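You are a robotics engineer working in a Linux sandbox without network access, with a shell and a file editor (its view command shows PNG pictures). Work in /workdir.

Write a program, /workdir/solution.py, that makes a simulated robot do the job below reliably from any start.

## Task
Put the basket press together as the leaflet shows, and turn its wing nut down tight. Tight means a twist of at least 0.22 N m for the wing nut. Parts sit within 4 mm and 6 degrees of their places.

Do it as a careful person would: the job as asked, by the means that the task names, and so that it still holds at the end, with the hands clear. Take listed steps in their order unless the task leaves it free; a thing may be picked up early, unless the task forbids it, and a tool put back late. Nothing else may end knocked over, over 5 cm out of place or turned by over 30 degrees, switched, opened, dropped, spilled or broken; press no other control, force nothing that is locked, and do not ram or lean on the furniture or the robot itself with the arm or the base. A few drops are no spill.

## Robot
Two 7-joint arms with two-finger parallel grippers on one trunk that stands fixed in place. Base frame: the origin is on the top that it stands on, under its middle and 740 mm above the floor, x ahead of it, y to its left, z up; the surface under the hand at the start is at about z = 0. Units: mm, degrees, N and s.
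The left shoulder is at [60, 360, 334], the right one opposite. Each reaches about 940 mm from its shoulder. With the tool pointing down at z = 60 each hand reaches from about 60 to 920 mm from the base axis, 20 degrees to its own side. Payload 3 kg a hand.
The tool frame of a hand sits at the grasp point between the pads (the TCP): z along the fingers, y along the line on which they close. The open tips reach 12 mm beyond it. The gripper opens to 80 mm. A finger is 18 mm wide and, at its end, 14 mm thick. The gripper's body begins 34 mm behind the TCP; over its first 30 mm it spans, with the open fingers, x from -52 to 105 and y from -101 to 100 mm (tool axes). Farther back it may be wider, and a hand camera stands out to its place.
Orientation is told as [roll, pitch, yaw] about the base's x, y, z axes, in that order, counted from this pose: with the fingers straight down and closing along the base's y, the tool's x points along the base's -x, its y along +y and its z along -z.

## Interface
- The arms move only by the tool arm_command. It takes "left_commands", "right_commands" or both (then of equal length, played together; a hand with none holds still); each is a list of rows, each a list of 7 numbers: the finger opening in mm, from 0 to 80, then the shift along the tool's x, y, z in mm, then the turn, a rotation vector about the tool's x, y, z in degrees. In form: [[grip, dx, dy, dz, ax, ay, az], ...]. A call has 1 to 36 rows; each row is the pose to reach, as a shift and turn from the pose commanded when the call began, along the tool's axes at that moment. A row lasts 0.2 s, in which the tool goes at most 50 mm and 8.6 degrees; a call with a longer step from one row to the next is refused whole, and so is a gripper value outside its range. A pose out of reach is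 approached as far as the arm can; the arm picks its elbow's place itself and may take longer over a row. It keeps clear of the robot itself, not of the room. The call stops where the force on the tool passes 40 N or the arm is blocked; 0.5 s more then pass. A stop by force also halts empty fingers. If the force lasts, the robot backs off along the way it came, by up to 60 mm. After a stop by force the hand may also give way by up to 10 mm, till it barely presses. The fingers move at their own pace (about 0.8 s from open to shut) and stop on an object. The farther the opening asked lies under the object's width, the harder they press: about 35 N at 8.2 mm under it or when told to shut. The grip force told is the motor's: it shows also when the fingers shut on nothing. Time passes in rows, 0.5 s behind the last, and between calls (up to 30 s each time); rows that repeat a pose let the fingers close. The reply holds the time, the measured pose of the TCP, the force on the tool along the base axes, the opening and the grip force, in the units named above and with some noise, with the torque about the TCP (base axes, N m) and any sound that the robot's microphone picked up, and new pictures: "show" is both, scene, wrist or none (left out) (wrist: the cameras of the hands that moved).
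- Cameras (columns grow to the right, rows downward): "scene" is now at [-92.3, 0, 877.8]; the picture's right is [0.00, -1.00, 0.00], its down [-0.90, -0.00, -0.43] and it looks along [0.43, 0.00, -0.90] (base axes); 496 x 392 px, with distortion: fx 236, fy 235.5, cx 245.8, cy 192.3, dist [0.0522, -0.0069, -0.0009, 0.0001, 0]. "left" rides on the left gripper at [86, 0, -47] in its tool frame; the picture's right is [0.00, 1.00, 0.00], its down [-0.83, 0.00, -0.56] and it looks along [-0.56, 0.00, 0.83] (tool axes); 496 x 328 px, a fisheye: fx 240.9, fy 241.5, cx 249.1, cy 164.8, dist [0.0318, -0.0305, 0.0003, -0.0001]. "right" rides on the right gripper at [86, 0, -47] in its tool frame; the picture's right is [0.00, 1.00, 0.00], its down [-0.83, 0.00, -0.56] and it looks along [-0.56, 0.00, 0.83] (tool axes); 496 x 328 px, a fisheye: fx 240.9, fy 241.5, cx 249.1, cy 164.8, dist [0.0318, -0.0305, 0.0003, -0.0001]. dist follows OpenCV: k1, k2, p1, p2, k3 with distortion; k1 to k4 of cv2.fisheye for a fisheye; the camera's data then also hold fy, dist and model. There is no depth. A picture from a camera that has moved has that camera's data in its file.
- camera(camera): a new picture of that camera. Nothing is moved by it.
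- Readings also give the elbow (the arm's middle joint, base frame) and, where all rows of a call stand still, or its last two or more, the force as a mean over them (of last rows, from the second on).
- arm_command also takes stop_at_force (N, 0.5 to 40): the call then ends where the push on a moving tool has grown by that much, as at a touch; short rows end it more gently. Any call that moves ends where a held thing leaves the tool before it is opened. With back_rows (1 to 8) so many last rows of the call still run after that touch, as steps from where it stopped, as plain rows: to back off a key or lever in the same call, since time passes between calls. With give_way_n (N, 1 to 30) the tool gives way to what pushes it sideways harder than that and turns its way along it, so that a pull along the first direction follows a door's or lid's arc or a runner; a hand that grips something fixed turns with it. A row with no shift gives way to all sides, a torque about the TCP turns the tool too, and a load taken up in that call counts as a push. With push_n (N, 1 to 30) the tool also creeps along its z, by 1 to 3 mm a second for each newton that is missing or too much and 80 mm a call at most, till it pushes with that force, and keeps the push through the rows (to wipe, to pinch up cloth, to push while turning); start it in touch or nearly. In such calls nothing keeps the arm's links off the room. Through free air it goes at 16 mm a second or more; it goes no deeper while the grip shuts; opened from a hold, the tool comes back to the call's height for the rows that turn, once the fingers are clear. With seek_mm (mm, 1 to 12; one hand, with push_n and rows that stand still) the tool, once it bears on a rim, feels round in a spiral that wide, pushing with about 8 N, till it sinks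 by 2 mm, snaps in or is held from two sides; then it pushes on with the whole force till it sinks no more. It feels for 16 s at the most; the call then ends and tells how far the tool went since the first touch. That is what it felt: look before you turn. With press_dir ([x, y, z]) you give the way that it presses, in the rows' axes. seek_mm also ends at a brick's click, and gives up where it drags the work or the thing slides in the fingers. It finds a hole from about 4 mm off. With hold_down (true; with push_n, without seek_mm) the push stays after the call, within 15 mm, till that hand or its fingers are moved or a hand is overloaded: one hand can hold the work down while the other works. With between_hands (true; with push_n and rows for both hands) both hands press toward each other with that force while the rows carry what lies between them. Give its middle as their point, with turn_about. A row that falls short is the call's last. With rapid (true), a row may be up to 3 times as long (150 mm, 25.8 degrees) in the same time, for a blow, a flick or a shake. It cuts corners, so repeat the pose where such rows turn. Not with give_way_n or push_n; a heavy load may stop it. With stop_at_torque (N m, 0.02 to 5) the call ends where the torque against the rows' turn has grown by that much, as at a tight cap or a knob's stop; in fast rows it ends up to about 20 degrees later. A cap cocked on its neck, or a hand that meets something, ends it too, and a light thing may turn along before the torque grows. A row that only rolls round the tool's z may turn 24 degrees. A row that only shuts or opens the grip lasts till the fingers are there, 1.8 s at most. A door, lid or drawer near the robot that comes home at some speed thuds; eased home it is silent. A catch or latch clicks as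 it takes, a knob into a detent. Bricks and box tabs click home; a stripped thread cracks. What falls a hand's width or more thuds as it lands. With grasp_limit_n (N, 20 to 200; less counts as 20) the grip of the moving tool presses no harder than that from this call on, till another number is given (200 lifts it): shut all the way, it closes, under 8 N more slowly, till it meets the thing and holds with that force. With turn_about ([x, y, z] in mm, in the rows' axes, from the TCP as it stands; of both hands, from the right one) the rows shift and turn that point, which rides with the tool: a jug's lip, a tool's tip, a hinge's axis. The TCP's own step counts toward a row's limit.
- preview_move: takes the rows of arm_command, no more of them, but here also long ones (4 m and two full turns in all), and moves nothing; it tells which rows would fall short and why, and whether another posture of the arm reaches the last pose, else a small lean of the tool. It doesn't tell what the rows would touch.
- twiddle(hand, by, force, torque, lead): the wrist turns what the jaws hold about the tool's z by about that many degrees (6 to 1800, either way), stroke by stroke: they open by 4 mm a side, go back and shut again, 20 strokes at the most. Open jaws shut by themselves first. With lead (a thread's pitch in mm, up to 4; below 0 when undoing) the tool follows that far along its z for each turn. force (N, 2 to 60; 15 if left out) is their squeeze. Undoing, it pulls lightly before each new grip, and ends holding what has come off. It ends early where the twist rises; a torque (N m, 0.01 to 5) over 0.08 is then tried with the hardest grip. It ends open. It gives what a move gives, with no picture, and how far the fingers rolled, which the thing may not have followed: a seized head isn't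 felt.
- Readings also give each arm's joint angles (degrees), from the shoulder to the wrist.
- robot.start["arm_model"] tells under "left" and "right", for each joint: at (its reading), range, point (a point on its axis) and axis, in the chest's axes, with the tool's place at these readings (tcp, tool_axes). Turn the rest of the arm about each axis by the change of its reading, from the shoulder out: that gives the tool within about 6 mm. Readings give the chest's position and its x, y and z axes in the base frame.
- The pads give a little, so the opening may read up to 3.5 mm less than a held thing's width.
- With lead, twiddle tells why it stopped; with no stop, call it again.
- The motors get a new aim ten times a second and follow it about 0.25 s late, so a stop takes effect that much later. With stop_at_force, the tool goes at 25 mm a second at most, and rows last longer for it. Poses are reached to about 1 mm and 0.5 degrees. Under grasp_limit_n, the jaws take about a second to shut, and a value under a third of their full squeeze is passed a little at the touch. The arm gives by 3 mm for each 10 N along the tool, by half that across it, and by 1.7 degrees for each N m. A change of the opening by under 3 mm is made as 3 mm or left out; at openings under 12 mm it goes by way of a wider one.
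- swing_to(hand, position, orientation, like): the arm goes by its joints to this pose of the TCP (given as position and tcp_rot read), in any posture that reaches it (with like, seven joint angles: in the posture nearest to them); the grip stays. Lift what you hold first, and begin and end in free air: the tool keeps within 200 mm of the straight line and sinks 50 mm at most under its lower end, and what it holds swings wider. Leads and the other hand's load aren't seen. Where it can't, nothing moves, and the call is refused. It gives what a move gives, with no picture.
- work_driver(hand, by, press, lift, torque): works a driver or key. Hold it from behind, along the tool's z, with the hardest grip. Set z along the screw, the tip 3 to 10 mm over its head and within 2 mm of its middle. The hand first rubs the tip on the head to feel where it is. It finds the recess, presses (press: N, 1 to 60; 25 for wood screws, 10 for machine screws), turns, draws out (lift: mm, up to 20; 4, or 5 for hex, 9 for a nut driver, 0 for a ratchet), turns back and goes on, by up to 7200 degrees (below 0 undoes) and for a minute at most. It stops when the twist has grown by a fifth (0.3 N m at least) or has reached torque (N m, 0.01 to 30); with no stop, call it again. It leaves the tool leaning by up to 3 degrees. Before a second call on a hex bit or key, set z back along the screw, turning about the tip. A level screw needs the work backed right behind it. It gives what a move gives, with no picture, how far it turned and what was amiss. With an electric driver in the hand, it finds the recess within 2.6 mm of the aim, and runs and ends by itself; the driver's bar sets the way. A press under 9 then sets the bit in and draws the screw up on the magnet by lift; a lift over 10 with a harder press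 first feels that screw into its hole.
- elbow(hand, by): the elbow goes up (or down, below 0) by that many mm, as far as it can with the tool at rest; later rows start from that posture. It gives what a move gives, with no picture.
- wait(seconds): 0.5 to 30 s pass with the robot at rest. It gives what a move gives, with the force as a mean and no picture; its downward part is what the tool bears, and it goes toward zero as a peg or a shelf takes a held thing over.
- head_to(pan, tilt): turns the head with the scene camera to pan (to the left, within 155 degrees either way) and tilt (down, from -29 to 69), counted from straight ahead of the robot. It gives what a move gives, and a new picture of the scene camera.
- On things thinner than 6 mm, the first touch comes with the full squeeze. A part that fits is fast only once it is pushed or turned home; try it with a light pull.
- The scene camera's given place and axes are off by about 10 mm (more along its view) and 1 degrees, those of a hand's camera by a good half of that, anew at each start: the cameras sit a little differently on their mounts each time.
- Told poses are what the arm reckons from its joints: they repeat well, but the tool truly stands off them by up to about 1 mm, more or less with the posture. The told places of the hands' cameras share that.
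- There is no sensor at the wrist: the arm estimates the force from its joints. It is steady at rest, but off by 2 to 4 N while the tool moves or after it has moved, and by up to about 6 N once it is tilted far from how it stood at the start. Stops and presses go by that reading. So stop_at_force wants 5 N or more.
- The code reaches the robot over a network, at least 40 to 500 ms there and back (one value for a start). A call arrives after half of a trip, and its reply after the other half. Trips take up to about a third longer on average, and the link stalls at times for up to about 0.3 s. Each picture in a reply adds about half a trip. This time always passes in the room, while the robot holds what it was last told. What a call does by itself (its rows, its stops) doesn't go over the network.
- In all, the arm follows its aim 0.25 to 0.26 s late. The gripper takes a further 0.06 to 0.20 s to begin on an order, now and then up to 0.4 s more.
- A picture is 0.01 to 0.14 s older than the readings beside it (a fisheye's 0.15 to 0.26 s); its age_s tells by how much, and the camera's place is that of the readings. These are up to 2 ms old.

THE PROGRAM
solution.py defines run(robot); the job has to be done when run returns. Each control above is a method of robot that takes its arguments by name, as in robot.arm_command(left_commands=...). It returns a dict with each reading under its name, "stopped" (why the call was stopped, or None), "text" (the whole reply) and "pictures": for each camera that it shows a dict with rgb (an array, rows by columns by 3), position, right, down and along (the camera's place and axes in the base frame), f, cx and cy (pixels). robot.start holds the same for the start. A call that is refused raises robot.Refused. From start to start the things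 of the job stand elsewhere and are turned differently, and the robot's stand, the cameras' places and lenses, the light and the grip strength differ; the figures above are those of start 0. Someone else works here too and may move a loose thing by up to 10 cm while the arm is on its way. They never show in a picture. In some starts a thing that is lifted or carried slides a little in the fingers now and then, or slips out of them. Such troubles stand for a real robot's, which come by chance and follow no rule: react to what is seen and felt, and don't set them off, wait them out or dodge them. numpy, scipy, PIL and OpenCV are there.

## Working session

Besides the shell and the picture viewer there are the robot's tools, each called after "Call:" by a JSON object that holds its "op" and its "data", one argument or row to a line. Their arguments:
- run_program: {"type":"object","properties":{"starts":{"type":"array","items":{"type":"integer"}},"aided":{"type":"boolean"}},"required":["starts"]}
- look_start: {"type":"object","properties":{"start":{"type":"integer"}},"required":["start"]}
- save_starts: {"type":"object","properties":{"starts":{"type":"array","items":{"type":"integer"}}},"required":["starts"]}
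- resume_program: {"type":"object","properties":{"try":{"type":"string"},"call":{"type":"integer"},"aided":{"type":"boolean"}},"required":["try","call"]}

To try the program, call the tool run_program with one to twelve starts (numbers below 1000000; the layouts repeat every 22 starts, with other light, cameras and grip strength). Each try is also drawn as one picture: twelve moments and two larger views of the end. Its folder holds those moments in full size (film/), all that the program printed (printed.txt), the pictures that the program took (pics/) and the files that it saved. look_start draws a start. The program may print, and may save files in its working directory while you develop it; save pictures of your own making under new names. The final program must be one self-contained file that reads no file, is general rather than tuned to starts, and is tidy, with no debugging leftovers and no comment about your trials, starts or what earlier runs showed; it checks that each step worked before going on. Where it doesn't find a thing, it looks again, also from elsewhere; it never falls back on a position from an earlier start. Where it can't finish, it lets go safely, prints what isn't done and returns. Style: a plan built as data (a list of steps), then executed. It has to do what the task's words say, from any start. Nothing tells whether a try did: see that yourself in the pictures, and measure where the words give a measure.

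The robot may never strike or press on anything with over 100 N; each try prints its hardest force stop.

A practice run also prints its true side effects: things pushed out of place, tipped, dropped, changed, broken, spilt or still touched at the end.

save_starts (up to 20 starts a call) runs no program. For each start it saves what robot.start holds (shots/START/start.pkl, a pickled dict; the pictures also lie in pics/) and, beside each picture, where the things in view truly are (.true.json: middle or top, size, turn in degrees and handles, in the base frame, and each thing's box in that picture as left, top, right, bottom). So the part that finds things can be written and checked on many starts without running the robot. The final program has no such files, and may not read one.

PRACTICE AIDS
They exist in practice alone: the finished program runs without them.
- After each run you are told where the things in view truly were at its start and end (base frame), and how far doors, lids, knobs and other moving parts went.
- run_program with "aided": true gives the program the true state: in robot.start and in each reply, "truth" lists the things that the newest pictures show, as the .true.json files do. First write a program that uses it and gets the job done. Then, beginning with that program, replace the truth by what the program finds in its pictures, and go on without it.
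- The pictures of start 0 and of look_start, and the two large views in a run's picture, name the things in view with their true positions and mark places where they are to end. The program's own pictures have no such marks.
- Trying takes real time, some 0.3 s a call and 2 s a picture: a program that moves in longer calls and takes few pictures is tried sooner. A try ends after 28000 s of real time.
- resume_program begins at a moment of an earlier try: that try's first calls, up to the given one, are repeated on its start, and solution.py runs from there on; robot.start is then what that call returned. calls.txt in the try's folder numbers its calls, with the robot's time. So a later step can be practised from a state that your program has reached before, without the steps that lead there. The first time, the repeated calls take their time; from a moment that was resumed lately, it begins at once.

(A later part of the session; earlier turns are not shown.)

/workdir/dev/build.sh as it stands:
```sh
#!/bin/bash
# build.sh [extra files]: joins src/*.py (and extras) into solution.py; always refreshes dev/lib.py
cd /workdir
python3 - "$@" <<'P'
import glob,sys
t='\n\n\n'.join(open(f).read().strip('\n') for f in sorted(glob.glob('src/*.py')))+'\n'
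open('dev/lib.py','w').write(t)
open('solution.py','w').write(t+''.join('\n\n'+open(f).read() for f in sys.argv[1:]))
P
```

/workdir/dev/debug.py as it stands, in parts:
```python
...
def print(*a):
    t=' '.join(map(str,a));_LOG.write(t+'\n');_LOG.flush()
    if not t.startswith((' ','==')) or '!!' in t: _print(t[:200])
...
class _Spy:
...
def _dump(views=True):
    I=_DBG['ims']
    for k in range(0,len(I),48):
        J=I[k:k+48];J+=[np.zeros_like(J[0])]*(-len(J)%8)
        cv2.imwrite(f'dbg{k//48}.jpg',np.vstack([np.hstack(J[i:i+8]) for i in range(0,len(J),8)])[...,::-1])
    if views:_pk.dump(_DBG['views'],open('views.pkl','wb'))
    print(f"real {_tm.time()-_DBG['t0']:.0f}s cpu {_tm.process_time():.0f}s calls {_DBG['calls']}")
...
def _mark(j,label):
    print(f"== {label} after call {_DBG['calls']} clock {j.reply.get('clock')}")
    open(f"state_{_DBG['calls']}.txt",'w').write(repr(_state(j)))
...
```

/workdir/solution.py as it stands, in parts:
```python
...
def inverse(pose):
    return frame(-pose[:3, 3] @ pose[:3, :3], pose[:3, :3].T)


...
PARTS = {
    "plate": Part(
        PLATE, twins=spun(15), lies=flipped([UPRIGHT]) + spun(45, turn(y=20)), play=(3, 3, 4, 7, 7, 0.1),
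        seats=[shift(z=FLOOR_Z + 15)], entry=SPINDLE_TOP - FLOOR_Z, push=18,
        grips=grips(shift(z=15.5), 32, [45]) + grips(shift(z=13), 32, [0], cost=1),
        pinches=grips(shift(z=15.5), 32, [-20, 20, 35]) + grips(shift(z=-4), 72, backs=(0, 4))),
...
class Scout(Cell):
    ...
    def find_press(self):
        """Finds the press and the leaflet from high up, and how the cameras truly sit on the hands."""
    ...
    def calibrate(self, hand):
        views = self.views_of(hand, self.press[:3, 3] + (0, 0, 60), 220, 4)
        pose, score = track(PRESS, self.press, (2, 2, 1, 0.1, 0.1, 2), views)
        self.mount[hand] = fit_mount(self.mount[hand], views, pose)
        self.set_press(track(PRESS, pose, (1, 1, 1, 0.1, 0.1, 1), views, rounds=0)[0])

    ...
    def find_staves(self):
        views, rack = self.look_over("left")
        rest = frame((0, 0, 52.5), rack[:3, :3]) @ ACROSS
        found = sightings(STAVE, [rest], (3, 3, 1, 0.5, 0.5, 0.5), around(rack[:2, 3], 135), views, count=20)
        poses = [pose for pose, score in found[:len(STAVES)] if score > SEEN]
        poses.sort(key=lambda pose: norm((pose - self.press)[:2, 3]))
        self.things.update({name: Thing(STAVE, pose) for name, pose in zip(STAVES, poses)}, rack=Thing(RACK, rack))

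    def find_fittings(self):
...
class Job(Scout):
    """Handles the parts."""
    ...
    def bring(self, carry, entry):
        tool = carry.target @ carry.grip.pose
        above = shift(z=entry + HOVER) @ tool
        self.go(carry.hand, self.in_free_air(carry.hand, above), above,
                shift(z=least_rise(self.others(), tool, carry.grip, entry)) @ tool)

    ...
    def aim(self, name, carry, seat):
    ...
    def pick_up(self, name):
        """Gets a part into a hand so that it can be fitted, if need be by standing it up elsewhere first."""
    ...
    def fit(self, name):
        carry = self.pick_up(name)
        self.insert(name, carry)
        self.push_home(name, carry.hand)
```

```bash
cd /workdir && cat src/30_vision.py
```

```text
# ---------------------------------------------------------------- seeing

SIGHT_STEPS = np.r_[1, 2, 3.5, np.arange(5, 60, 2.5), np.arange(60, 200, 5.0)]
WOOD_RATIOS = np.float32([0.25, 0.38])  # log(red / green) and log(green / blue)


def sample(image, pixels, method=cv2.INTER_LINEAR):
    """The image's values at a two-dimensional array of pixel positions."""
    return cv2.remap(image, pixels.astype(np.float32), None, method)


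def told_eye(picture):
    axes = Rotation.from_matrix(np.c_[picture["right"], picture["down"], picture["along"]]).as_matrix()
    return frame(picture["position"], axes)


def all_round(support, pixels):
    """The mean support of an outline's samples, in which its weakest quarter counts most."""
    way = pixels - pixels.mean(0)
    quarters = np.array_split(np.argsort(np.arctan2(way[:, 1], way[:, 0])), min(4, len(way)))
    return 0.6 * support.mean(0) + 0.4 * np.min([support[quarter].mean(0) for quarter in quarters], axis=0)


class View:
    """A picture from a hand's fisheye camera, with the poses of that camera (eye) and of the tool."""

    def __init__(self, picture, told_mount, mount, opening):
        self.lens, self.rgb, self.opening = picture, picture["rgb"], opening
        self.tool = told_eye(picture) @ inverse(told_mount)
        self.eye, self.own = self.tool @ mount, [(fingers(opening), self.tool)]
        self.smooth = cv2.GaussianBlur(self.rgb.astype(np.float32), (0, 0), 0.7)
        rows, columns = np.indices(self.rgb.shape[:2])
        self.valid = np.hypot(columns - picture["cx"], rows - picture["cy"]) < 1.08 * picture["f"]
        self.valid[:3] = self.valid[-3:] = self.valid[:, :3] = self.valid[:, -3:] = False
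        # Edge strength (0 to 1) and twice the edge's direction, as a vector for each pixel.
        level = np.log(self.smooth + 25)
        gx, gy = (cv2.Scharr(level, cv2.CV_32F, *order) / 32 for order in ((1, 0), (0, 1)))
        field = np.dstack([(gx * gx - gy * gy).sum(2), 2 * (gx * gy).sum(2)])
        self.field = field * (self.valid / ((gx * gx + gy * gy).sum(2) + 0.04 ** 2))[..., None]
        # Hue and saturation, freed of the camera's colour cast by way of the wood that fills most of any picture.
        ratios = -np.diff(np.log(self.smooth + 8), axis=2)
        wood = self.valid & (norm(ratios - WOOD_RATIOS) < 0.2)
        ratios += WOOD_RATIOS - np.median(np.vstack([ratios[wood], WOOD_RATIOS]), axis=0)
        self.hue, self.saturation = np.degrees(np.arctan2(ratios[..., 1], ratios[..., 0])), norm(ratios)

    def tinted(self, tint):
        """1 where the picture has this tint, 0 elsewhere."""
        low, high, pale, deep = tint or (-999, 999, -9, 9)
        inside = np.minimum(np.minimum(self.hue - low, high - self.hue) / 4,
                            np.minimum(self.saturation - pale, deep - self.saturation) / 0.1)
        return (0.5 + inside).clip(0, 1) * self.valid

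    def project(self, points, eye=None):
        eye = self.eye if eye is None else eye
        local = (points - eye[:3, 3]) @ eye[:3, :3]
        off_axis, k = np.hypot(local[..., 0], local[..., 1]) + 1e-9, self.lens["dist"]
        t = np.arctan2(off_axis, local[..., 2]).clip(max=1.5)
        bend = np.polyval([k[3], k[2], k[1], k[0], 1], t * t)
        scale = (t * bend / off_axis)[..., None] * (self.lens["f"], self.lens["fy"])
        return local[..., :2] * scale + (self.lens["cx"], self.lens["cy"])

    def shows(self, points):
        u, v = np.rint(self.project(points)).astype(int).T
        return self.valid[v.clip(0, self.valid.shape[0] - 1), u.clip(0, self.valid.shape[1] - 1)]

    def hidden(self, points, things):
        way = self.eye[:3, 3] - points
        steps = np.minimum(SIGHT_STEPS, norm(way)[:, None])
        sight = points[:, None] + unit(way)[:, None] * steps[..., None]
        return distance_to(things, sight, 1.0).min(1) < -0.15

    def in_sight(self, points, others=()):
        return self.shows(points) & ~self.hidden(points, list(others) + self.own)

    def edges_of(self, shape, pose, others=()):
        """The shape's edge samples that this view shows, and how many it would show with nothing in the way."""
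        edges = shape.outline(placed(inverse(pose), [self.eye[:3, 3]])[0])
        edges = edges[~self.hidden(placed(pose, edges[:, :3]), [(shape, pose)])]
        edges = edges[np.unique(self.project(placed(pose, edges[:, :3])) // 2, axis=0, return_index=True)[1]]
        return edges[self.in_sight(placed(pose, edges[:, :3]), others)], len(edges)

    def draw(self, edges, poses):
        """Where edge samples fall in the picture, and their normals there."""
        pixels = self.project(placed(poses, edges[:, :3]))
        along = unit(self.project(placed(poses, edges[:, :3] + 0.2 * edges[:, 3:])) - pixels)
        return pixels, along[..., ::-1] * (-1, 1)

    def support(self, edges, poses, blur=0.0):
        """For each pose, how well the picture shows an edge of the right direction at each sample."""
        pixels, normals = self.draw(edges, poses)
        seen = sample(cv2.GaussianBlur(self.field, (0, 0), blur) if blur else self.field, pixels)
        nx, ny = normals[..., 0], normals[..., 1]
        return seen[..., 0] * (nx * nx - ny * ny) + seen[..., 1] * 2 * nx * ny

    def match(self, edges, pose, reach):
        """Pairs edge samples with the picture's edges: the points, the edges' pixels, normals and weights."""
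        pixels, normals = self.draw(edges, pose)
        offsets = np.arange(-reach - 1, reach + 1.01, 0.25)
        across = sample(self.smooth, pixels[:, None] + normals[:, None] * offsets[:, None], cv2.INTER_CUBIC)
        slope = norm(across[:, 4:] - across[:, :-4]) / (across.mean((1, 2)) + 25)[:, None]
        before, here, after, offsets = slope[:, :-2], slope[:, 1:-1], slope[:, 2:], offsets[3:-3]
        strength = here ** 2 / (here ** 2 + 0.06 ** 2) * ((here >= before) & (here > after))
        best = np.arange(len(edges)), (strength * np.sqrt(here) * np.exp(-(offsets / reach) ** 2)).argmax(1)
        fine = (after - before)[best] / (2 * (2 * here - before - after)[best] + 1e-6)
        found = pixels + normals * (offsets[best[1]] + 0.25 * fine.clip(-1, 1))[:, None]
        return edges[:, :3], found, normals, strength[best]

    def misfit(self, match, pose, eye=None):
        points, found, normals, _ = match
        return ((self.project(placed(pose, points), eye) - found) * normals).sum(1)


def least_misfit(misfit, weights, values, spread, tolerance):
    """Robust Gauss-Newton steps on values that are expected within spread of zero."""
    for _ in range(3):
        errors = misfit(values)
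        slopes = np.stack([misfit(values + 0.01 * step) - errors for step in np.eye(len(values))], axis=1) / 0.01
        weighted = slopes.T * (weights / (1 + (errors / tolerance) ** 2))
        values = values - np.linalg.solve(weighted @ slopes + np.diag(spread ** -2.0),
                                          weighted @ errors + values / spread ** 2)
    return values


def edges_in(shape, pose, views, others):
    """The views that show the shape with the edges that they show, and the count to measure support by."""
    seen = [(view, *view.edges_of(shape, pose, others)) for view in views]
    count = max(sum(len(edges) for _, edges, _ in seen), 0.4 * max(whole for _, _, whole in seen))
    return [(view, edges) for view, edges, _ in seen if len(edges)], count


def tint_share(shape, poses, views, others):
    """For each of some poses near the first, the share of the shape that has its tint in the views."""
    total, count = np.zeros(len(poses)), 1e-9
    for view in views:
        core = shape.core[view.in_sight(placed(poses[0], shape.core), others)]
        if len(core):
            total += sample(view.tinted(shape.tint), view.project(placed(poses, core))).sum(1)
            count += len(core)
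    return total / count


def likeness(shape, pose, views, others=()):
    """Near 1 where the views show the shape at this pose, near 0 where they don't."""
    seen, count = edges_in(shape, pose, views, others)
    support = sum(len(edges) * all_round(view.support(edges, pose[None])[0], view.draw(edges, pose)[0])
                  for view, edges in seen) / count
    return float(support * min(1, tint_share(shape, pose[None], views, others)[0] / 0.6))


def track(shape, guess, spread, views, others=(), rounds=4, pivot=None):
    """The shape's pose and likeness, within about spread (shift and turn, in a pivot's or its own axes) of a guess."""
    spread, six, random = np.asarray(spread, float), np.zeros(6), np.random.default_rng(0)
    pivot = guess if pivot is None else pivot
    offset = inverse(pivot) @ guess

    def pose_at(values):
        return pivot @ step_of(values) @ offset
    for k in range(rounds):
        trials = six + np.r_[np.zeros((1, 6)), random.normal(size=(400, 6))] * spread * 0.6 ** k
        poses = pose_at(trials)
        seen, count = edges_in(shape, poses[0], views, others)
        support = sum(view.support(edges, poses, 2.0 * 0.6 ** k).sum(1) for view, edges in seen) / count
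        support += 0.5 * tint_share(shape, poses, views, others)
        six = trials[np.argmax(support - 0.001 * ((trials / spread) ** 2).sum(1))]
    seen, _ = edges_in(shape, pose_at(six), views, others)
    for reach in (3, 2, 1.5) if seen else ():
        matches = [(view, view.match(edges, pose_at(six), reach)) for view, edges in seen]
        six = least_misfit(lambda values: np.concatenate([v.misfit(match, pose_at(values)) for v, match in matches]),
                           np.concatenate([match[3] for _, match in matches]), six, spread, reach / 3)
    return pose_at(six), likeness(shape, pose_at(six), views, others)


def follow(shape, guess, spread, views, others=(), pivot=None):
    """As track, for a thing that has most likely not moved: a far pose has to be clearly the likelier one."""
    near = track(shape, guess, np.divide(spread, 5), views, others, 0, pivot)
    far = track(shape, guess, spread, views, others, 4, pivot)
    return far if far[1] > near[1] + 0.1 else near


class Chart:
    """A view's edge field as a camera at the same place would have it when looking straight down."""

    SIZE, FOCUS = 900, 250.0

    def __init__(self, view, shape):
        self.view, self.shape, self.eye = view, shape, view.eye[:3, 3]
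        slopes = (np.indices((self.SIZE, self.SIZE)) - self.SIZE / 2) / self.FOCUS
        pixels = view.project(self.eye + 300 * np.dstack([slopes[0], slopes[1], -np.ones_like(slopes[0])]))
        field = sample(cv2.GaussianBlur(view.field, (0, 0), 1.0), pixels).view(np.complex64)[..., 0]
        normal = np.sqrt(field)
        gx, gy = ((step[..., 0] * normal.real + step[..., 1] * normal.imag) for step in np.gradient(pixels, axis=(0, 1)))
        self.field = ((gx + 1j * gy) ** 2 / (gx * gx + gy * gy + 1e-12) * abs(field)).astype(np.complex64)
        self.field[[0, -1]] = self.field[:, [0, -1]] = 0
        self.tinted = sample(view.tinted(shape.tint), pixels)

    def values(self, image, points, xs, ys):
        """The image's values at each point (given from the eye), for each shift of a grid."""
        i, j = (np.rint((points[:, [k]] + places) * self.FOCUS / -points[:, 2:] + self.SIZE / 2)
                .astype(int).clip(0, self.SIZE - 1) for k, places in enumerate((xs, ys)))
        return image[i[:, :, None], j[:, None, :]]

    def support(self, rest, xs, ys):
        """The support for the shape in a resting pose at each place of a small grid, and this view's weight."""
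        rest, xs, ys = shift(xs.mean(), ys.mean()) @ rest, xs - xs.mean(), ys - ys.mean()
        edges, whole = self.view.edges_of(self.shape, rest)
        if len(edges) < 0.3 * whole:
            return 0.0, 0.0
        weight, edges = len(edges) / whole, edges[::1 + len(edges) // 70]
        points, tangents = placed(rest, edges[:, :3]) - self.eye, edges[:, 3:] @ rest[:3, :3].T
        along = unit(tangents[:, :2] - points[:, :2] * (tangents[:, 2:] / points[:, 2:]))
        facing = (-(along[:, 0] - 1j * along[:, 1]) ** 2).astype(np.complex64)
        # Less the mean direction, so that wood grain supports nothing.
        support = ((facing - facing.mean())[:, None, None] * self.values(self.field, points, xs, ys)).real
        support = all_round(support, points[:, :2] / points[:, 2:])
        tint = self.values(self.tinted, placed(rest, self.shape.core) - self.eye, xs, ys).mean(0)
        return (support + 0.3) * tint - 0.3, weight


def overlaps(shape, pose, others):
    return (distance_to(others, placed(pose, shape.core), 5.0) < -0.5).mean() > 0.1


def best_views(views, point, count=4):
    """The views that show a point from nearest."""
    showing = [view for view in views if view.shows(np.array([point]))[0]]
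    return sorted(showing or views, key=lambda view: norm(view.eye[:3, 3] - point))[:count]


def search(shape, rests, area, views, count=8, pitch=3.0, others=()):
    """The likeliest poses of a shape that lies in one of the resting poses somewhere in the area."""
    charts, tile, found = {view: Chart(view, shape) for view in views}, 30 * pitch, []
    for x in np.arange(area[0], area[1], tile):
        for y in np.arange(area[2], area[3], tile):
            xs, ys = np.arange(x, min(x + tile, area[1]), pitch), np.arange(y, min(y + tile, area[3]), pitch)
            near = best_views(views, (xs.mean(), ys.mean(), 20))
            for rest in rests:
                votes = [charts[view].support(rest, xs, ys) for view in near]
                weight = sum(w for _, w in votes)
                if weight:
                    score = sum(support * w for support, w in votes) / (weight + 0.5)
                    peaks = (score == cv2.dilate(score, np.ones((9, 9)))) & (score > max(-0.12, score.max() - 0.15))
                    found += [(score[i, j], shift(xs[i], ys[j]) @ rest) for i, j in np.argwhere(peaks)]
    best = []
    for _, pose in sorted(found, key=lambda item: -item[0]):
        if sum(norm(pose[:3, 3] - other[:3, 3]) < 25 for other in best) < 2 and not overlaps(shape, pose, others):
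            best.append(pose)
        if len(best) == count:
            break
    return best


def sightings(shape, rests, play, area, views, others=(), count=6, guesses=()):
    """Where the shape may be in the area, as pairs of a pose and its likeness, the likeliest first."""
    guesses = [*guesses, *search(shape, rests, area, views, count, others=others)]
    tracked = [track(shape, guess, play, best_views(views, guess[:3, 3]), others) for guess in guesses]
    found = []
    for pose, score in sorted(tracked, key=lambda pair: -pair[1]):
        if not overlaps(shape, pose, [*others, *((shape, other) for other, _ in found)]):
            found.append((pose, score))
    return found


def fit_mount(mount, views, press=None):
    """The camera's true pose on its hand, from the fingers and, if given, the press in its views."""
    spread = np.array([5, 5, 5, 0.6, 0.6, 0.6, 5, 5, 3, 0.1, 0.1, 3])
    values = np.zeros(12)
    for reach in (5, 4, 3, 2, 1.5):
        matches = []
        for view in views:
            view.eye = view.tool @ mount @ step_of(values[:6])
            matches.append((view, view.match(view.own[0][0].edges, view.tool, reach), view.tool))
            if press is not None:
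                pose = press @ step_of(values[6:])
                matches.append((view, view.match(view.edges_of(PRESS, pose)[0][::2], pose, reach), None))

        def misfit(trial):
            camera = mount @ step_of(trial[:6])
            return np.concatenate([view.misfit(match, press @ step_of(trial[6:]) if pose is None else pose,
                                               view.tool @ camera) for view, match, pose in matches])
        values = least_misfit(misfit, np.concatenate([m[3] for _, m, _ in matches]), values, spread, reach / 3)
    mount = mount @ step_of(values[:6])
    for view in views:
        view.eye = view.tool @ mount
    return mount


def mount_from_fingers(mount, views):
    """The camera's pose on its hand, searched for by where the pads stand in its views."""
    steps = np.arange(-18, 18.1, 1.2)
    shifts = step_of(np.c_[grid(steps, steps, steps), np.zeros((len(steps) ** 3, 3))])
    support = sum(view.support(view.own[0][0].edges, view.tool @ shifts, 1.0).sum(1) for view in views)
    return fit_mount(inverse(shifts[support.argmax()]) @ mount, views)
```

```bash
cd /workdir && cat dev/debug.py dev/x1.py dev/util.py dev/t_plan.py dev/ed.py
```

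```text
import pickle as _pk, time as _tm, sys as _sys, os as _os
np.set_printoptions(precision=1,suppress=True,linewidth=200)
_print=print;_LOG=open('log.txt','w')
def print(*a):
    t=' '.join(map(str,a));_LOG.write(t+'\n');_LOG.flush()
    if not t.startswith((' ','==')) or '!!' in t: _print(t[:200])
_SH={id(v):k for k,v in list(globals().items()) if isinstance(v,Shape)}
_DBG=dict(n=0,calls=0,ims=[],truth={},views=[],t0=_tm.time())
_TN={'PLATE':'pressing plate','COLLAR':'brass collar','NUT':'wing nut','HOOP':'steel hoop','BLOCK':'pressing block','STAVE':'oak stave'}
def _crop(view,shape,pose,others,label):
    px=view.project(placed(pose,shape.surface));c=(px.min(0)+px.max(0))/2;w=min(330,max(60,(px.max(0)-px.min(0)).max()*1.35));sc=240/w
    M=np.float32([[sc,0,120-c[0]*sc],[0,sc,120-c[1]*sc]])
    im=cv2.warpAffine(view.rgb,M,(240,240),flags=cv2.INTER_CUBIC)
    e,_=view.edges_of(shape,pose,others)
    for x,y in view.project(placed(pose,e[:,:3]))*sc+M[:,2]: cv2.circle(im,(int(round(x)),int(round(y))),1 if sc>1.2 else 0,(0,255,0),-1)
    im=np.ascontiguousarray(im[::-1,::-1]);cv2.putText(im,label,(2,12),0,.42,(0,0,0),3);cv2.putText(im,label,(2,12),0,.42,(255,255,255),1)
    return im
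def _report(tag,shape,pose,score,views,others,guess=None):
    n=_SH.get(id(shape),'?');_DBG['n']+=1;e=''
    tr=[t for t in getattr(views[-1],'truth',None) or [] if t['name']==_TN.get(n)]
    if tr:
        t=min(tr,key=lambda t:norm(pose[:3,3]-t['centre']));e=f"err {pose[:3,3]-t['centre']} true tilt {t['tilt']}"
    print(f"  #{_DBG['n']} {tag} {n} {score:.2f} at {pose[:3,3]} tilt {tilt_of(pose):.1f}",'' if guess is None else f"d {six_of(inverse(guess)@pose)}",e)
    for v in best_views(views,pose[:3,3],2): _DBG['ims'].append(_crop(v,shape,pose,others,f"#{_DBG['n']} {tag} {score:.2f}"))
    _DBG['views'].append(dict(n=_DBG['n'],tag=tag,shape=n,pose=pose,guess=guess,score=score,others=[(_SH.get(id(s)),p) for s,p in others],views=[(v.lens,v.eye,getattr(v,'tool',None),v.opening,getattr(v,'truth',None)) for v in views]))
_track=track
def track(shape,guess,spread,views,others=(),*a,**k):
    r=_track(shape,guess,spread,views,others,*a,**k);f=_sys._getframe(1)
    while f.f_code.co_name.startswith('<'): f=f.f_back
    if f.f_code.co_name not in('sightings','follow'): _report(f.f_code.co_name,shape,*r,views,others,guess)
    return r
_follow=follow
def follow(shape,guess,spread,views,others=(),*a,**k):
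    r=_follow(shape,guess,spread,views,others,*a,**k);_report(_sys._getframe(1).f_code.co_name,shape,*r,views,others,guess);return r
_sightings=sightings
def sightings(shape,rests,play,area,views,others=(),*a,**k):
    r=_sightings(shape,rests,play,area,views,others,*a,**k)
    if r:_report(_sys._getframe(1).f_code.co_name,shape,*r[0],views,others)
    if len(r)!=1:print('     others',[(p[:3,3].round().astype(int).tolist(),round(s,2)) for p,s in r[1:10 if shape is STAVE else 3]])
    return r
_plan_carry=plan_carry
def plan_carry(cell,name,part,*a,**k):
    t=_tm.time();r=_plan_carry(cell,name,part,*a,**k)
    print('  plan',name,r and (round(float(r.cost),1),r.hand,'grip',[g is r.grip for g in part.grips+part.pinches].index(True),'to',r.target[:3,3].round().tolist()),f'{_tm.time()-t:.1f}s');return r
_look=Cell.look
def _look2(self,hand):
    v=_look(self,hand);v.truth=_DBG.get('last',{}).get('truth');return v
Cell.look=_look2
class _Spy:
    def __init__(s,r): s._r=r
    def __getattr__(s,n):
        f=getattr(s._r,n)
        if n in('start','Refused'): return f
        def g(**k):
            try: r=f(**k)
            except s._r.Refused as e: print('  REFUSED',n,e);raise
            _DBG['calls']+=1;_DBG['last']=r
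            for t in r.get('truth') or []:
                if t['name'] in('basket press','press leaflet','stave board','fittings board'):
                    o=_DBG['truth'].setdefault(t['name'],t)
                    if norm(np.subtract(o['centre'],t['centre']))>0.9 or abs(o['yaw']-t['yaw'])>1.5: print('  !!MOVED' if norm(np.subtract(o['centre'],t['centre']))>3.5 else '  moved',t['name'],o['centre'],o['yaw'],'->',t['centre'],t['yaw'],'by call',_DBG['calls']);_DBG['truth'][t['name']]=t
            if r.get('sound') or r.get('heard'): print('  SOUND',_DBG['calls'],r.get('sound') or r.get('heard'))
            for key in r:
                if key not in s._r.start and not any(w in key for w in('allow','taken','mean','stop')): print('  KEY',_DBG['calls'],key,str(r[key])[:200])
            h=k.get('hand') or ('left' if 'left_commands' in k else 'right')
            opts={a:b for a,b in k.items() if not a.endswith('commands')}
            if n in('arm_command','twiddle') and (opts or r['stopped'] or 'reach' in r['text'] or k[h+'_commands'][0][0]==0 and not any(k[h+'_commands'][0][1:])):
                print(f"    c{_DBG['calls']} {h[0]} {opts} p{r[h+'_position']} f{r[h+'_force']} t{r[h+'_ft_torque']} w{r[h+'_gripper_width']}",(r['stopped'] or '')[:70],'OUT OF REACH' if 'reach' in r['text'] else '')
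            elif r.get('stopped'): print('    STOPPED',n,r['stopped'])
            return r
        return g
def _dump(views=True):
    I=_DBG['ims']
    for k in range(0,len(I),48):
        J=I[k:k+48];J+=[np.zeros_like(J[0])]*(-len(J)%8)
        cv2.imwrite(f'dbg{k//48}.jpg',np.vstack([np.hstack(J[i:i+8]) for i in range(0,len(J),8)])[...,::-1])
    if views:_pk.dump(_DBG['views'],open('views.pkl','wb'))
    print(f"real {_tm.time()-_DBG['t0']:.0f}s cpu {_tm.process_time():.0f}s calls {_DBG['calls']}")
def _state(j):
    return dict(things={k:(_SH[id(t.shape)],t.pose.tolist()) for k,t in j.things.items()},held={k:(_SH[id(t.shape)],t.pose.tolist()) for k,t in j.held.items()},grip=dict(j.grip),
      **{a:{k:v.tolist() for k,v in getattr(j,a).items()} for a in('mount','told_mount','fitted')})
def _mark(j,label):
    print(f"== {label} after call {_DBG['calls']} clock {j.reply.get('clock')}")
    open(f"state_{_DBG['calls']}.txt",'w').write(repr(_state(j)))
def _restore(robot,S,calls=0):
    j=Job.__new__(Job);j.last_seen={};j.robot=robot;_DBG['calls']=calls;j.reply=robot.wait(seconds=0.5);j.grip=S['grip']
    for a in('things','held'): setattr(j,a,{k:Thing(globals()[s],np.array(p)) for k,(s,p) in S[a].items()})
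    for a in('mount','told_mount','fitted'): setattr(j,a,{k:np.array(v) for k,v in S[a].items()})
    return j
def run(robot):
    import traceback
    j=Job(_Spy(robot))
    try:
        j.find_press();j.calibrate('left');j.find_staves();j.calibrate('right');j.find_fittings()
        for n in ['plate','block']+STAVES+['hoop','collar']:
            _mark(j,n);j.fit(n)
        _mark(j,'nut');j.inspect('nut',j.things['nut'].pose);c=j.plan_for('nut');j.take('nut',c);j.bring('nut',c)
    except Exception as e: print('FAILED',repr(e),[f.name+':'+str(f.lineno) for f in traceback.extract_tb(e.__traceback__)])
    _mark(j,'end');_dump()
import sys,pickle,time,json,glob; sys.path.insert(0,'/workdir/dev')
from lib import *
np.set_printoptions(precision=2,suppress=True,linewidth=170)
def truth(s):
    seen={}
    for c in ['scene','left','right']:
        for t in json.load(open(f'/workdir/shots/{s}/pics/000_{c}.true.json'))['things']: seen[(t['name'],tuple(t['centre']))]=t
    return list(seen.values())
def overlay(view,things,sc=2,crop=None,others=()):
    im=cv2.resize(view.rgb,None,fx=sc,fy=sc,interpolation=cv2.INTER_CUBIC)
    for sh,p in things:
        e,_=view.edges_of(sh,p,[t for t in list(things)+list(others) if t[1] is not p])
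        for u,v in (view.project(placed(p,e[:,:3]))+.5)*sc-.5:
            cv2.circle(im,(int(round(u)),int(round(v))),1 if sc>2 else 0,(0,255,0),-1)
    if crop is not None:
        c=((view.project(np.array([crop[0]]))[0])*sc).astype(int);w=crop[1]
        im=cv2.copyMakeBorder(im,w,w,w,w,0)[c[1]+w//2:c[1]+w//2+w,c[0]+w//2:c[0]+w//2+w]
    return im[::-1,::-1] if view.own else im
def save(ims,cols,f='/tmp/m1.png'):
    h=max(i.shape[0] for i in ims);w=max(i.shape[1] for i in ims)
    W=np.zeros((h*((len(ims)+cols-1)//cols),w*cols,3),'uint8')
    for k,i in enumerate(ims): W[h*(k//cols):h*(k//cols)+i.shape[0],w*(k%cols):w*(k%cols)+i.shape[1]]=i
    cv2.imwrite(f,W[...,::-1])
def surveys():
    for f in sorted(glob.glob('/workdir/runs/00[78]_start*/survey.pkl'),key=lambda f:int(f.split('start')[1].split('/')[0])):
        yield int(f.split('start')[1].split('/')[0]),pickle.load(open(f,'rb'))
def calibrated(D,h):
    S=[d for d in D['data'] if d['h']==h];tm=S[0]['told']
    V=[View(d['pic'],tm,tm,d['w']) for d in S]
    m=mount_from_fingers(tm,V[:4])
    c=[t for t in D['start']['truth'] if t['name']=='basket press'][0]['centre']
    P=search(PRESS,[turn(z=a) for a in range(0,180,6)],(c[0]-40,c[0]+40,c[1]-40,c[1]+40),V[:1],1)[0]
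    P,sc=track(PRESS,P,[3,3,.3,.05,.05,3],V[:4])
    m2=fit_mount(m,V[:4],P)
    for v in V: v.eye=v.tool@m2
    P,sc=track(PRESS,P,[1,1,.3,.05,.05,1],V[:4],rounds=0)
    return V,m,m2,P,sc
def cached(s,D,h):
    m,P,sc=pickle.load(open('/workdir/dev/mounts.pkl','rb'))[s][h]
    return [View(d['pic'],d['told'],m,d['w']) for d in D['data'] if d['h']==h],P
def alltruth(D):
    seen={}
    for d in D['data']:
        for t in d['truth']: seen[(t['name'],tuple(np.round(np.array(t['centre'])/20)) if t['name']=='oak stave' else 0)]=t
    return list(seen.values())
def crop(view,c,w=64,sc=3,things=(),others=()):
    u,v=view.project(np.array([c],float))[0]
    M=np.float32([[sc,0,w*sc/2-u*sc],[0,sc,w*sc/2-v*sc]])
    im=cv2.warpAffine(view.rgb,M,(w*sc,w*sc),flags=cv2.INTER_CUBIC)
    for sh,p in things:
        e,_=view.edges_of(sh,p,[t for t in list(things)+list(others) if t[1] is not p])
        for x,y in view.project(placed(p,e[:,:3]))*sc+M[:,2]: cv2.circle(im,(int(round(x)),int(round(y))),1 if sc>3 else 0,(0,255,0),-1)
    return im[::-1,::-1]
import lib
def mkview(v):
    V=View(v[0],np.eye(4),np.eye(4),80);V.eye=v[1]
    if v[2] is not None: V.tool=v[2];V.opening=v[3];V.own=[(fingers(v[3]),v[2])]
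    V.truth=v[4];return V
def records(run):
    R=pickle.load(open(f'/workdir/runs/{run}/views.pkl','rb'))
    return {r['n']:r for r in R}
def unpack(r):
    return getattr(lib,r['shape']),[mkview(v) for v in r['views']],[(getattr(lib,s),p) for s,p in r['others'] if s]
def job_from(S):
    j=Job.__new__(Job);j.last_seen={};j.grip=dict(S['grip'])
    for a in('things','held'): setattr(j,a,{k:Thing(getattr(lib,s),np.array(p)) for k,(s,p) in S[a].items()})
    for a in('mount','told_mount','fitted'): setattr(j,a,{k:np.array(v) for k,v in S[a].items()})
    j.reply={h+'_joint angles':PARKED for h in OTHER};j.reply.update({h+'_gripper_width':80 for h in OTHER})
    return j
def state(run,call): return eval(open(f'/workdir/runs/{run}/state_{call}.txt').read())
def world_job(w,upto=None):
    SH=dict(press='PRESS',leaflet='LEAFLET',glass='GLASS',holder='HOLDER',board='BOARD')
    S=dict(things={(f'stave {int(k[-1])+1}' if 'stave' in k else k):(k.split()[0].upper(),level(p) if k in('board','press') else p) for k,p in w.items()},held={},grip={h:80 for h in OTHER},mount={},told_mount={},fitted={})
    j=job_from(S);b=j.things['board'].pose
    j.things['beyond']=Thing(KEEP_OUT,b@turn(z=-90)@shift(x=400))
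    return j
from util import *
W=pickle.load(open('/workdir/dev/worlds.pkl','rb'))
for s in map(int,sys.argv[1].split(',')):
    j=world_job(W[s]) if s in W else job_from(state(f'013_start{s}',sorted(int(f.split('_')[-1][:-4]) for f in glob.glob(f'/workdir/runs/013_start{s}/state_*'))[0]))
    out=[]
    for n in ['plate','block']+sorted(STAVES,key=lambda n:j.things[n].pose[1,3] if n in j.things else 0)+['hoop','collar','nut']:
        part=part_of(n);t=time.time()
        if n in j.things and (len(sys.argv)<3 or n.split()[0] in sys.argv[2]):
            j.set_part(n,j.things[n].pose);c=j.plan_fit(n);tag=''
            if not c:
                tag='SHIFT'
                try:c=j.plan_shift(n)
                except Trouble: tag='NONE'+str(j.things[n].pose[:3,3].round())
            out.append(f"{n[:2]}:{tag}"+(f"{c.hand[0]}g{[g is c.grip for g in part.grips+part.pinches].index(True)}/{c.cost:.1f}"+(f'@{c.target[:3,3].round()}t{tilt_of(c.target):.0f} z{(j.things[n].pose@c.taken@c.grip.pose)[:3,2]}' if tag else '') if c else '')+(f'({time.time()-t:.0f}s)' if time.time()-t>4 else ''))
        j.fitted[n]=[seat for seat in part.seats if all(norm((seat-o)[:3,3])>5 for o in j.fitted.values())][0];j.set_press(j.press)
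    print(s,*out,flush=True)
def sub(p,*pairs):
    p='/workdir/'+p;t=open(p).read()
    for a,b in pairs:
        assert a in t,(p,a)
        t=t.replace(a,b)
    open(p,'w').write(t)
def between(p,a,b,new):
    p='/workdir/'+p;t=open(p).read();i=t.index(a);j=t.index(b,i+1) if b else len(t)
    open(p,'w').write(t[:i]+new+t[j:])
```

```bash
cd /workdir && cat > dev/x1.py <<'E'
def run(robot):
    import traceback
    j=Job(_Spy(robot))
    try:
        j.find_press();j.calibrate('left');j.find_staves();j.calibrate('right');j.find_fittings()
        for n in ['plate','block','collar']:
            _mark(j,n);j.fit(n)
        _mark(j,'nut');c=j.pick_up('nut');seat=inverse(j.press)@c.target;j.bring(c,14);j.aim('nut',c,seat)
        print('  CARRY',c.hand,[g is c.grip for g in PARTS['nut'].grips].index(True),seat.tolist())
    except Exception as e: print('FAILED',repr(e),[f.name+':'+str(f.lineno) for f in traceback.extract_tb(e.__traceback__)])
    _mark(j,'end');_dump()
E
dev/build.sh dev/debug.py dev/x1.py; python3 -c "import ast;ast.parse(open('solution.py').read())"; ls runs
```

```text
003_start0
004_start0
005_start0
006_start0
007_start0
008_start1
008_start14
008_start15
008_start16
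008_start17
008_start18
008_start2
008_start3
008_start7
008_start9
009_start8
010_start19
010_start5
010_start8
011_start20
011_start5
011_start8
012_start8
013_start19
013_start20
013_start5
013_start8
```

Call:
{"op": "run_program", "data": {
  "starts": [5,20,9,2,0,17],
  "aided": true
}}

```text
start 5: the program ran to its end; ended at 198 s after 93 calls; force stops 0; side effects: none; picture: runs/014_start5/film.png
truly, at the start (base frame, mm): basket press middle [323.0, 9.0, 77.0], turned 118.0 degrees; oak stave middle [433.0, 377.0, 53.0], turned -88.0 degrees; oak stave middle [435.0, 319.0, 53.0], turned -88.0 degrees; oak stave middle [438.0, 261.0, 53.0], turned -88.0 degrees; oak stave middle [440.0, 203.0, 53.0], turned -88.0 degrees; oak stave middle [313.0, 373.0, 53.0], turned -88.0 degrees; oak stave middle [315.0, 315.0, 53.0], turned -88.0 degrees; oak stave middle [318.0, 257.0, 53.0], turned -88.0 degrees; oak stave middle [320.0, 199.0, 53.0], turned -88.0 degrees; pressing plate middle [250.0, -409.0, 25.0], turned 5.0 degrees; steel hoop middle [411.0, -227.0, 17.0], turned 123.0 degrees; pressing block middle [465.0, -404.0, 45.0], turned 147.0 degrees; brass collar middle [393.0, -366.0, 15.0], turned 104.0 degrees; wing nut middle [163.0, -225.0, 14.0], turned -151.0 degrees; press leaflet middle [616.0, 8.0, 133.0], turned -90.0 degrees; fittings board middle [332.0, -304.0, 5.0], turned -93.0 degrees
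truly, at the end (base frame, mm): basket press middle [323.0, 9.0, 77.0], turned 118.0 degrees; oak stave middle [433.0, 377.0, 53.0], turned -88.0 degrees; oak stave middle [435.0, 319.0, 53.0], turned -88.0 degrees; oak stave middle [438.0, 261.0, 53.0], turned -88.0 degrees; oak stave middle [440.0, 203.0, 53.0], turned -88.0 degrees; oak stave middle [313.0, 373.0, 53.0], turned -88.0 degrees; oak stave middle [315.0, 315.0, 53.0], turned -88.0 degrees; oak stave middle [318.0, 257.0, 53.0], turned -88.0 degrees; oak stave middle [320.0, 199.0, 53.0], turned -88.0 degrees; pressing plate middle [311.0, -367.0, 25.0], turned 10.0 degrees; steel hoop middle [411.0, -227.0, 17.0], turned 123.0 degrees; pressing block middle [465.0, -404.0, 45.0], turned 147.0 degrees; brass collar middle [393.0, -366.0, 15.0], turned 104.0 degrees; wing nut middle [163.0, -225.0, 14.0], turned -151.0 degrees; fittings board middle [332.0, -304.0, 5.0], turned -93.0 degrees; glass holder middle [228.0, -558.0, 38.0], turned -90.0 degrees
FAILED Trouble('the right arm was stopped: stopped (right hand): the held thing left the tool; the commanded pose is now the measured one') ['run:1374', 'fit:1273', 'insert:1204', 'bring:1166', 'go:86
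real 366s cpu 75s calls 93

start 20: the program ran to its end; ended at 344 s after 192 calls; force stops 0; side effects: none; picture: runs/014_start20/film.png
truly, at the start (base frame, mm): basket press middle [237.0, -32.0, 77.0], turned -170.0 degrees; oak stave middle [430.0, 317.0, 53.0], turned -90.0 degrees; oak stave middle [430.0, 259.0, 53.0], turned -90.0 degrees; oak stave middle [430.0, 201.0, 53.0], turned -90.0 degrees; oak stave middle [430.0, 143.0, 53.0], turned -90.0 degrees; oak stave middle [310.0, 317.0, 53.0], turned -90.0 degrees; oak stave middle [310.0, 259.0, 53.0], turned -90.0 degrees; oak stave middle [310.0, 201.0, 53.0], turned -90.0 degrees; oak stave middle [310.0, 143.0, 53.0], turned -90.0 degrees; pressing plate middle [213.0, -260.0, 25.0], turned -59.0 degrees; steel hoop middle [385.0, -246.0, 17.0], turned 175.0 degrees; pressing block middle [369.0, -389.0, 45.0], turned -7.0 degrees; brass collar middle [392.0, -474.0, 15.0], turned -82.0 degrees; wing nut middle [196.0, -430.0, 24.0], turned -124.0 degrees; press leaflet middle [605.0, -48.0, 133.0], turned -91.0 degrees; fittings board middle [308.0, -357.0, 5.0], turned -92.0 degrees
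truly, at the end (base frame, mm): basket press middle [237.0, -32.0, 77.0], turned -170.0 degrees; oak stave middle [430.0, 317.0, 53.0], turned -90.0 degrees; oak stave middle [430.0, 259.0, 53.0], turned -90.0 degrees; oak stave middle [430.0, 201.0, 53.0], turned -90.0 degrees; oak stave middle [430.0, 143.0, 53.0], turned -90.0 degrees; oak stave middle [310.0, 317.0, 53.0], turned -90.0 degrees; oak stave middle [310.0, 259.0, 53.0], turned -90.0 degrees; oak stave middle [310.0, 201.0, 53.0], turned -90.0 degrees; oak stave middle [310.0, 143.0, 53.0], turned -90.0 degrees; pressing plate middle [238.0, -43.0, 45.0], turned -35.0 degrees; steel hoop middle [385.0, -246.0, 17.0], turned 175.0 degrees; pressing block middle [238.0, -42.0, 95.0], turned 55.0 degrees; brass collar middle [239.0, -42.0, 135.0], turned 1.0 degrees; wing nut middle [247.0, -401.0, 24.0], turned -112.0 degrees; fittings board middle [308.0, -357.0, 5.0], turned -92.0 degrees; glass holder middle [228.0, -608.0, 38.0], turned -90.0 degrees
FAILED Trouble('the nut is no longer where it was') ['run:1375', 'pick_up:1267', 'take:1135']
real 576s cpu 85s calls 192

start 9: the program ran to its end; ended at 352 s after 209 calls; force stops 0; side effects: press block is still touched; picture: runs/014_start9/film.png
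truly, at the start (base frame, mm): basket press middle [310.0, 3.0, 77.0], turned 172.0 degrees; oak stave middle [430.0, 367.0, 53.0], turned -90.0 degrees; oak stave middle [430.0, 309.0, 53.0], turned -90.0 degrees; oak stave middle [430.0, 251.0, 53.0], turned -90.0 degrees; oak stave middle [430.0, 193.0, 53.0], turned -90.0 degrees; oak stave middle [310.0, 367.0, 53.0], turned -90.0 degrees; oak stave middle [310.0, 309.0, 53.0], turned -90.0 degrees; oak stave middle [310.0, 251.0, 53.0], turned -90.0 degrees; oak stave middle [310.0, 193.0, 53.0], turned -90.0 degrees; pressing plate middle [160.0, -191.0, 20.0], turned -138.0 degrees; steel hoop middle [394.0, -203.0, 17.0], turned -144.0 degrees; pressing block middle [417.0, -464.0, 18.0], turned 0.0 degrees; brass collar middle [359.0, -369.0, 15.0], turned -87.0 degrees; wing nut middle [177.0, -328.0, 14.0], turned -120.0 degrees; press leaflet middle [614.0, -22.0, 133.0], turned -90.0 degrees; stave board middle [340.0, 280.0, 12.0], turned -90.0 degrees
truly, at the end (base frame, mm): basket press middle [310.0, 3.0, 77.0], turned 172.0 degrees; oak stave middle [430.0, 367.0, 53.0], turned -90.0 degrees; oak stave middle [430.0, 309.0, 53.0], turned -90.0 degrees; oak stave middle [430.0, 251.0, 53.0], turned -90.0 degrees; oak stave middle [430.0, 193.0, 53.0], turned -90.0 degrees; oak stave middle [310.0, 367.0, 53.0], turned -90.0 degrees; oak stave middle [310.0, 309.0, 53.0], turned -90.0 degrees; oak stave middle [310.0, 251.0, 53.0], turned -90.0 degrees; oak stave middle [310.0, 193.0, 53.0], turned -90.0 degrees; pressing plate middle [309.0, -8.0, 45.0], turned -172.0 degrees; steel hoop middle [394.0, -203.0, 17.0], turned -144.0 degrees; pressing block middle [312.0, -11.0, 230.0],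 turned -55.0 degrees; brass collar middle [359.0, -369.0, 15.0], turned -87.0 degrees; wing nut middle [177.0, -328.0, 14.0], turned -120.0 degrees; press leaflet middle [614.0, -22.0, 133.0], turned -90.0 degrees; fittings board middle [340.0, -291.0, 5.0], turned -87.0 degrees
While looking for the plate: no clear way for the right arm
While looking for the plate: no clear way for the right arm
FAILED Trouble('the block does not go in') ['run:1374', 'fit:1273', 'insert:1214']
real 614s cpu 88s calls 209

start 2: the program ran to its end; ended at 446 s after 262 calls; force stops 0; side effects: press nut is still touched; picture: runs/014_start2/film.png
truly, at the start (base frame, mm): basket press middle [231.0, 47.0, 77.0], turned -151.0 degrees; oak stave middle [429.0, 435.0, 53.0], turned -89.0 degrees; oak stave middle [431.0, 377.0, 53.0], turned -89.0 degrees; oak stave middle [432.0, 319.0, 53.0], turned -89.0 degrees; oak stave middle [434.0, 261.0, 53.0], turned -89.0 degrees; oak stave middle [309.0, 432.0, 53.0], turned -89.0 degrees; oak stave middle [311.0, 374.0, 53.0], turned -89.0 degrees; oak stave middle [312.0, 316.0, 53.0], turned -89.0 degrees; oak stave middle [314.0, 258.0, 53.0], turned -89.0 degrees; pressing plate middle [177.0, -156.0, 21.0], turned 67.0 degrees; steel hoop middle [366.0, -188.0, 17.0], turned -180.0 degrees; pressing block middle [531.0, -244.0, 18.0], turned -90.0 degrees; brass collar middle [357.0, -378.0, 12.0], turned 179.0 degrees; wing nut middle [244.0, -365.0, 24.0], turned 96.0 degrees; stave board middle [342.0, 346.0, 12.0], turned -89.0 degrees; press leaflet middle [606.0, 55.0, 133.0], turned -90.0 degrees
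truly, at the end (base frame, mm): basket press middle [231.0, 47.0, 77.0], turned -151.0 degrees; oak stave middle [429.0, 435.0, 53.0], turned -89.0 degrees; oak stave middle [431.0, 377.0, 53.0], turned -89.0 degrees; oak stave middle [432.0, 319.0, 53.0], turned -89.0 degrees; oak stave middle [434.0, 261.0, 53.0], turned -89.0 degrees; oak stave middle [309.0, 432.0, 53.0], turned -89.0 degrees; oak stave middle [311.0, 374.0, 53.0], turned -89.0 degrees; oak stave middle [312.0, 316.0, 53.0], turned -89.0 degrees; oak stave middle [314.0, 258.0, 53.0], turned -89.0 degrees; pressing plate middle [236.0, 37.0, 45.0], turned 47.0 degrees; steel hoop middle [366.0, -188.0, 17.0], turned -180.0 degrees; pressing block middle [236.0, 38.0, 95.0], turned -136.0 degrees; brass collar middle [236.0, 38.0, 135.0], turned 13.0 degrees; wing nut middle [244.0, -364.0, 64.0], turned 97.0 degrees; glass holder middle [228.0, -508.0, 38.0], turned -90.0 degrees; fittings board middle [344.0, -252.0, 5.0], turned -89.0 degrees
FAILED Trouble('the right arm may not go on: it found no way there; nothing moved') ['run:1375', 'bring:1166', 'go:864', 'travel:852']
real 745s cpu 90s calls 261

start 0: the program ran to its end; ended at 846 s after 402 calls; force stops 0; side effects: none; picture: runs/014_start0/film.png
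truly, at the start (base frame, mm): basket press middle [281.0, -10.0, 77.0], turned 134.0 degrees; oak stave middle [380.0, 367.0, 53.0], turned -90.0 degrees; oak stave middle [380.0, 309.0, 53.0], turned -90.0 degrees; oak stave middle [380.0, 251.0, 53.0], turned -90.0 degrees; oak stave middle [380.0, 193.0, 53.0], turned -90.0 degrees; oak stave middle [260.0, 367.0, 53.0], turned -90.0 degrees; oak stave middle [260.0, 309.0, 53.0], turned -90.0 degrees; oak stave middle [260.0, 251.0, 53.0], turned -90.0 degrees; oak stave middle [260.0, 193.0, 53.0], turned -90.0 degrees; pressing plate middle [185.0, -229.0, 25.0], turned 25.0 degrees; steel hoop middle [347.0, -240.0, 17.0], turned 12.0 degrees; pressing block middle [414.0, -415.0, 45.0], turned 100.0 degrees; brass collar middle [335.0, -427.0, 11.0], turned -177.0 degrees; wing nut middle [181.0, -391.0, 24.0], turned -78.0 degrees; press leaflet middle [562.0, -18.0, 133.0], turned -89.0 degrees; fittings board middle [289.0, -295.0, 5.0], turned -94.0 degrees
truly, at the end (base frame, mm): basket press middle [281.0, -10.0, 77.0], turned 134.0 degrees; oak stave middle [380.0, 367.0, 53.0], turned -90.0 degrees; oak stave middle [380.0, 309.0, 53.0], turned -90.0 degrees; oak stave middle [380.0, 251.0, 53.0], turned -90.0 degrees; oak stave middle [380.0, 193.0, 53.0], turned -90.0 degrees; oak stave middle [260.0, 367.0, 53.0], turned -90.0 degrees; oak stave middle [260.0, 309.0, 53.0], turned -90.0 degrees; oak stave middle [260.0, 251.0, 53.0], turned -90.0 degrees; oak stave middle [260.0, 193.0, 53.0], turned -90.0 degrees; pressing plate middle [274.0, -17.0, 45.0], turned 23.0 degrees; steel hoop middle [347.0, -240.0, 17.0], turned 12.0 degrees; pressing block middle [273.0, -18.0, 95.0],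 turned 129.0 degrees; brass collar middle [274.0, -17.0, 135.0], turned 13.0 degrees; wing nut middle [181.0, -391.0, 24.0], turned -78.0 degrees; stave board middle [290.0, 280.0, 12.0], turned -90.0 degrees; gilt-rimmed glass middle [262.0, -585.0, 51.0], turned -90.0 degrees
While looking for the nut: no clear way for the right arm
While looking for the nut: no clear way for the left arm
FAILED Trouble('the nut is nowhere to be seen') ['run:1375', 'pick_up:1261', 'locate:1119']
real 1128s cpu 151s calls 402

start 17: the program ran to its end; ended at 329 s after 181 calls; force stops 0; side effects: none; picture: runs/014_start17/film.png
truly, at the start (base frame, mm): basket press middle [302.0, -13.0, 77.0], turned 140.0 degrees; oak stave middle [439.0, 347.0, 53.0], turned -92.0 degrees; oak stave middle [436.0, 290.0, 53.0], turned -92.0 degrees; oak stave middle [434.0, 232.0, 53.0], turned -92.0 degrees; oak stave middle [432.0, 174.0, 53.0], turned -92.0 degrees; oak stave middle [319.0, 352.0, 53.0], turned -92.0 degrees; oak stave middle [317.0, 294.0, 53.0], turned -92.0 degrees; oak stave middle [314.0, 236.0, 53.0], turned -92.0 degrees; oak stave middle [312.0, 178.0, 53.0], turned -92.0 degrees; pressing plate middle [175.0, -247.0, 21.0], turned 63.0 degrees; steel hoop middle [374.0, -256.0, 17.0], turned 164.0 degrees; pressing block middle [490.0, -375.0, 45.0], turned 172.0 degrees; brass collar middle [364.0, -427.0, 11.0], turned -105.0 degrees; press leaflet middle [613.0, -33.0, 133.0], turned -91.0 degrees; stave board middle [346.0, 264.0, 12.0], turned -92.0 degrees; fittings board middle [347.0, -296.0, 5.0], turned -87.0 degrees
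truly, at the end (base frame, mm): basket press middle [302.0, -13.0, 77.0], turned 140.0 degrees; oak stave middle [439.0, 347.0, 53.0], turned -92.0 degrees; oak stave middle [436.0, 290.0, 53.0], turned -92.0 degrees; oak stave middle [434.0, 232.0, 53.0], turned -92.0 degrees; oak stave middle [432.0, 174.0, 53.0], turned -92.0 degrees; oak stave middle [319.0, 352.0, 53.0], turned -92.0 degrees; oak stave middle [317.0, 294.0, 53.0], turned -92.0 degrees; oak stave middle [314.0, 236.0, 53.0], turned -92.0 degrees; oak stave middle [312.0, 178.0, 53.0], turned -92.0 degrees; pressing plate middle [295.0, -21.0, 45.0], turned 67.0 degrees; steel hoop middle [374.0, -256.0, 17.0], turned 164.0 degrees; pressing block middle [295.0, -20.0, 95.0], turned -138.0 degrees; brass collar middle [295.0, -20.0, 135.0], turned 67.0 degrees; wing nut middle [172.0, -397.0, 14.0], turned -94.0 degrees; glass holder middle [228.0, -558.0, 38.0], turned -90.0 degrees; fittings board middle [347.0, -296.0, 5.0], turned -87.0 degrees
FAILED Trouble('the right arm may not go on: it found no way there; nothing moved') ['run:1375', 'pick_up:1261', 'locate:1106', 'inspect:1093', 'views_of:885', 'go:864', 'travel:852']
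real 544s cpu 83s calls 180
```

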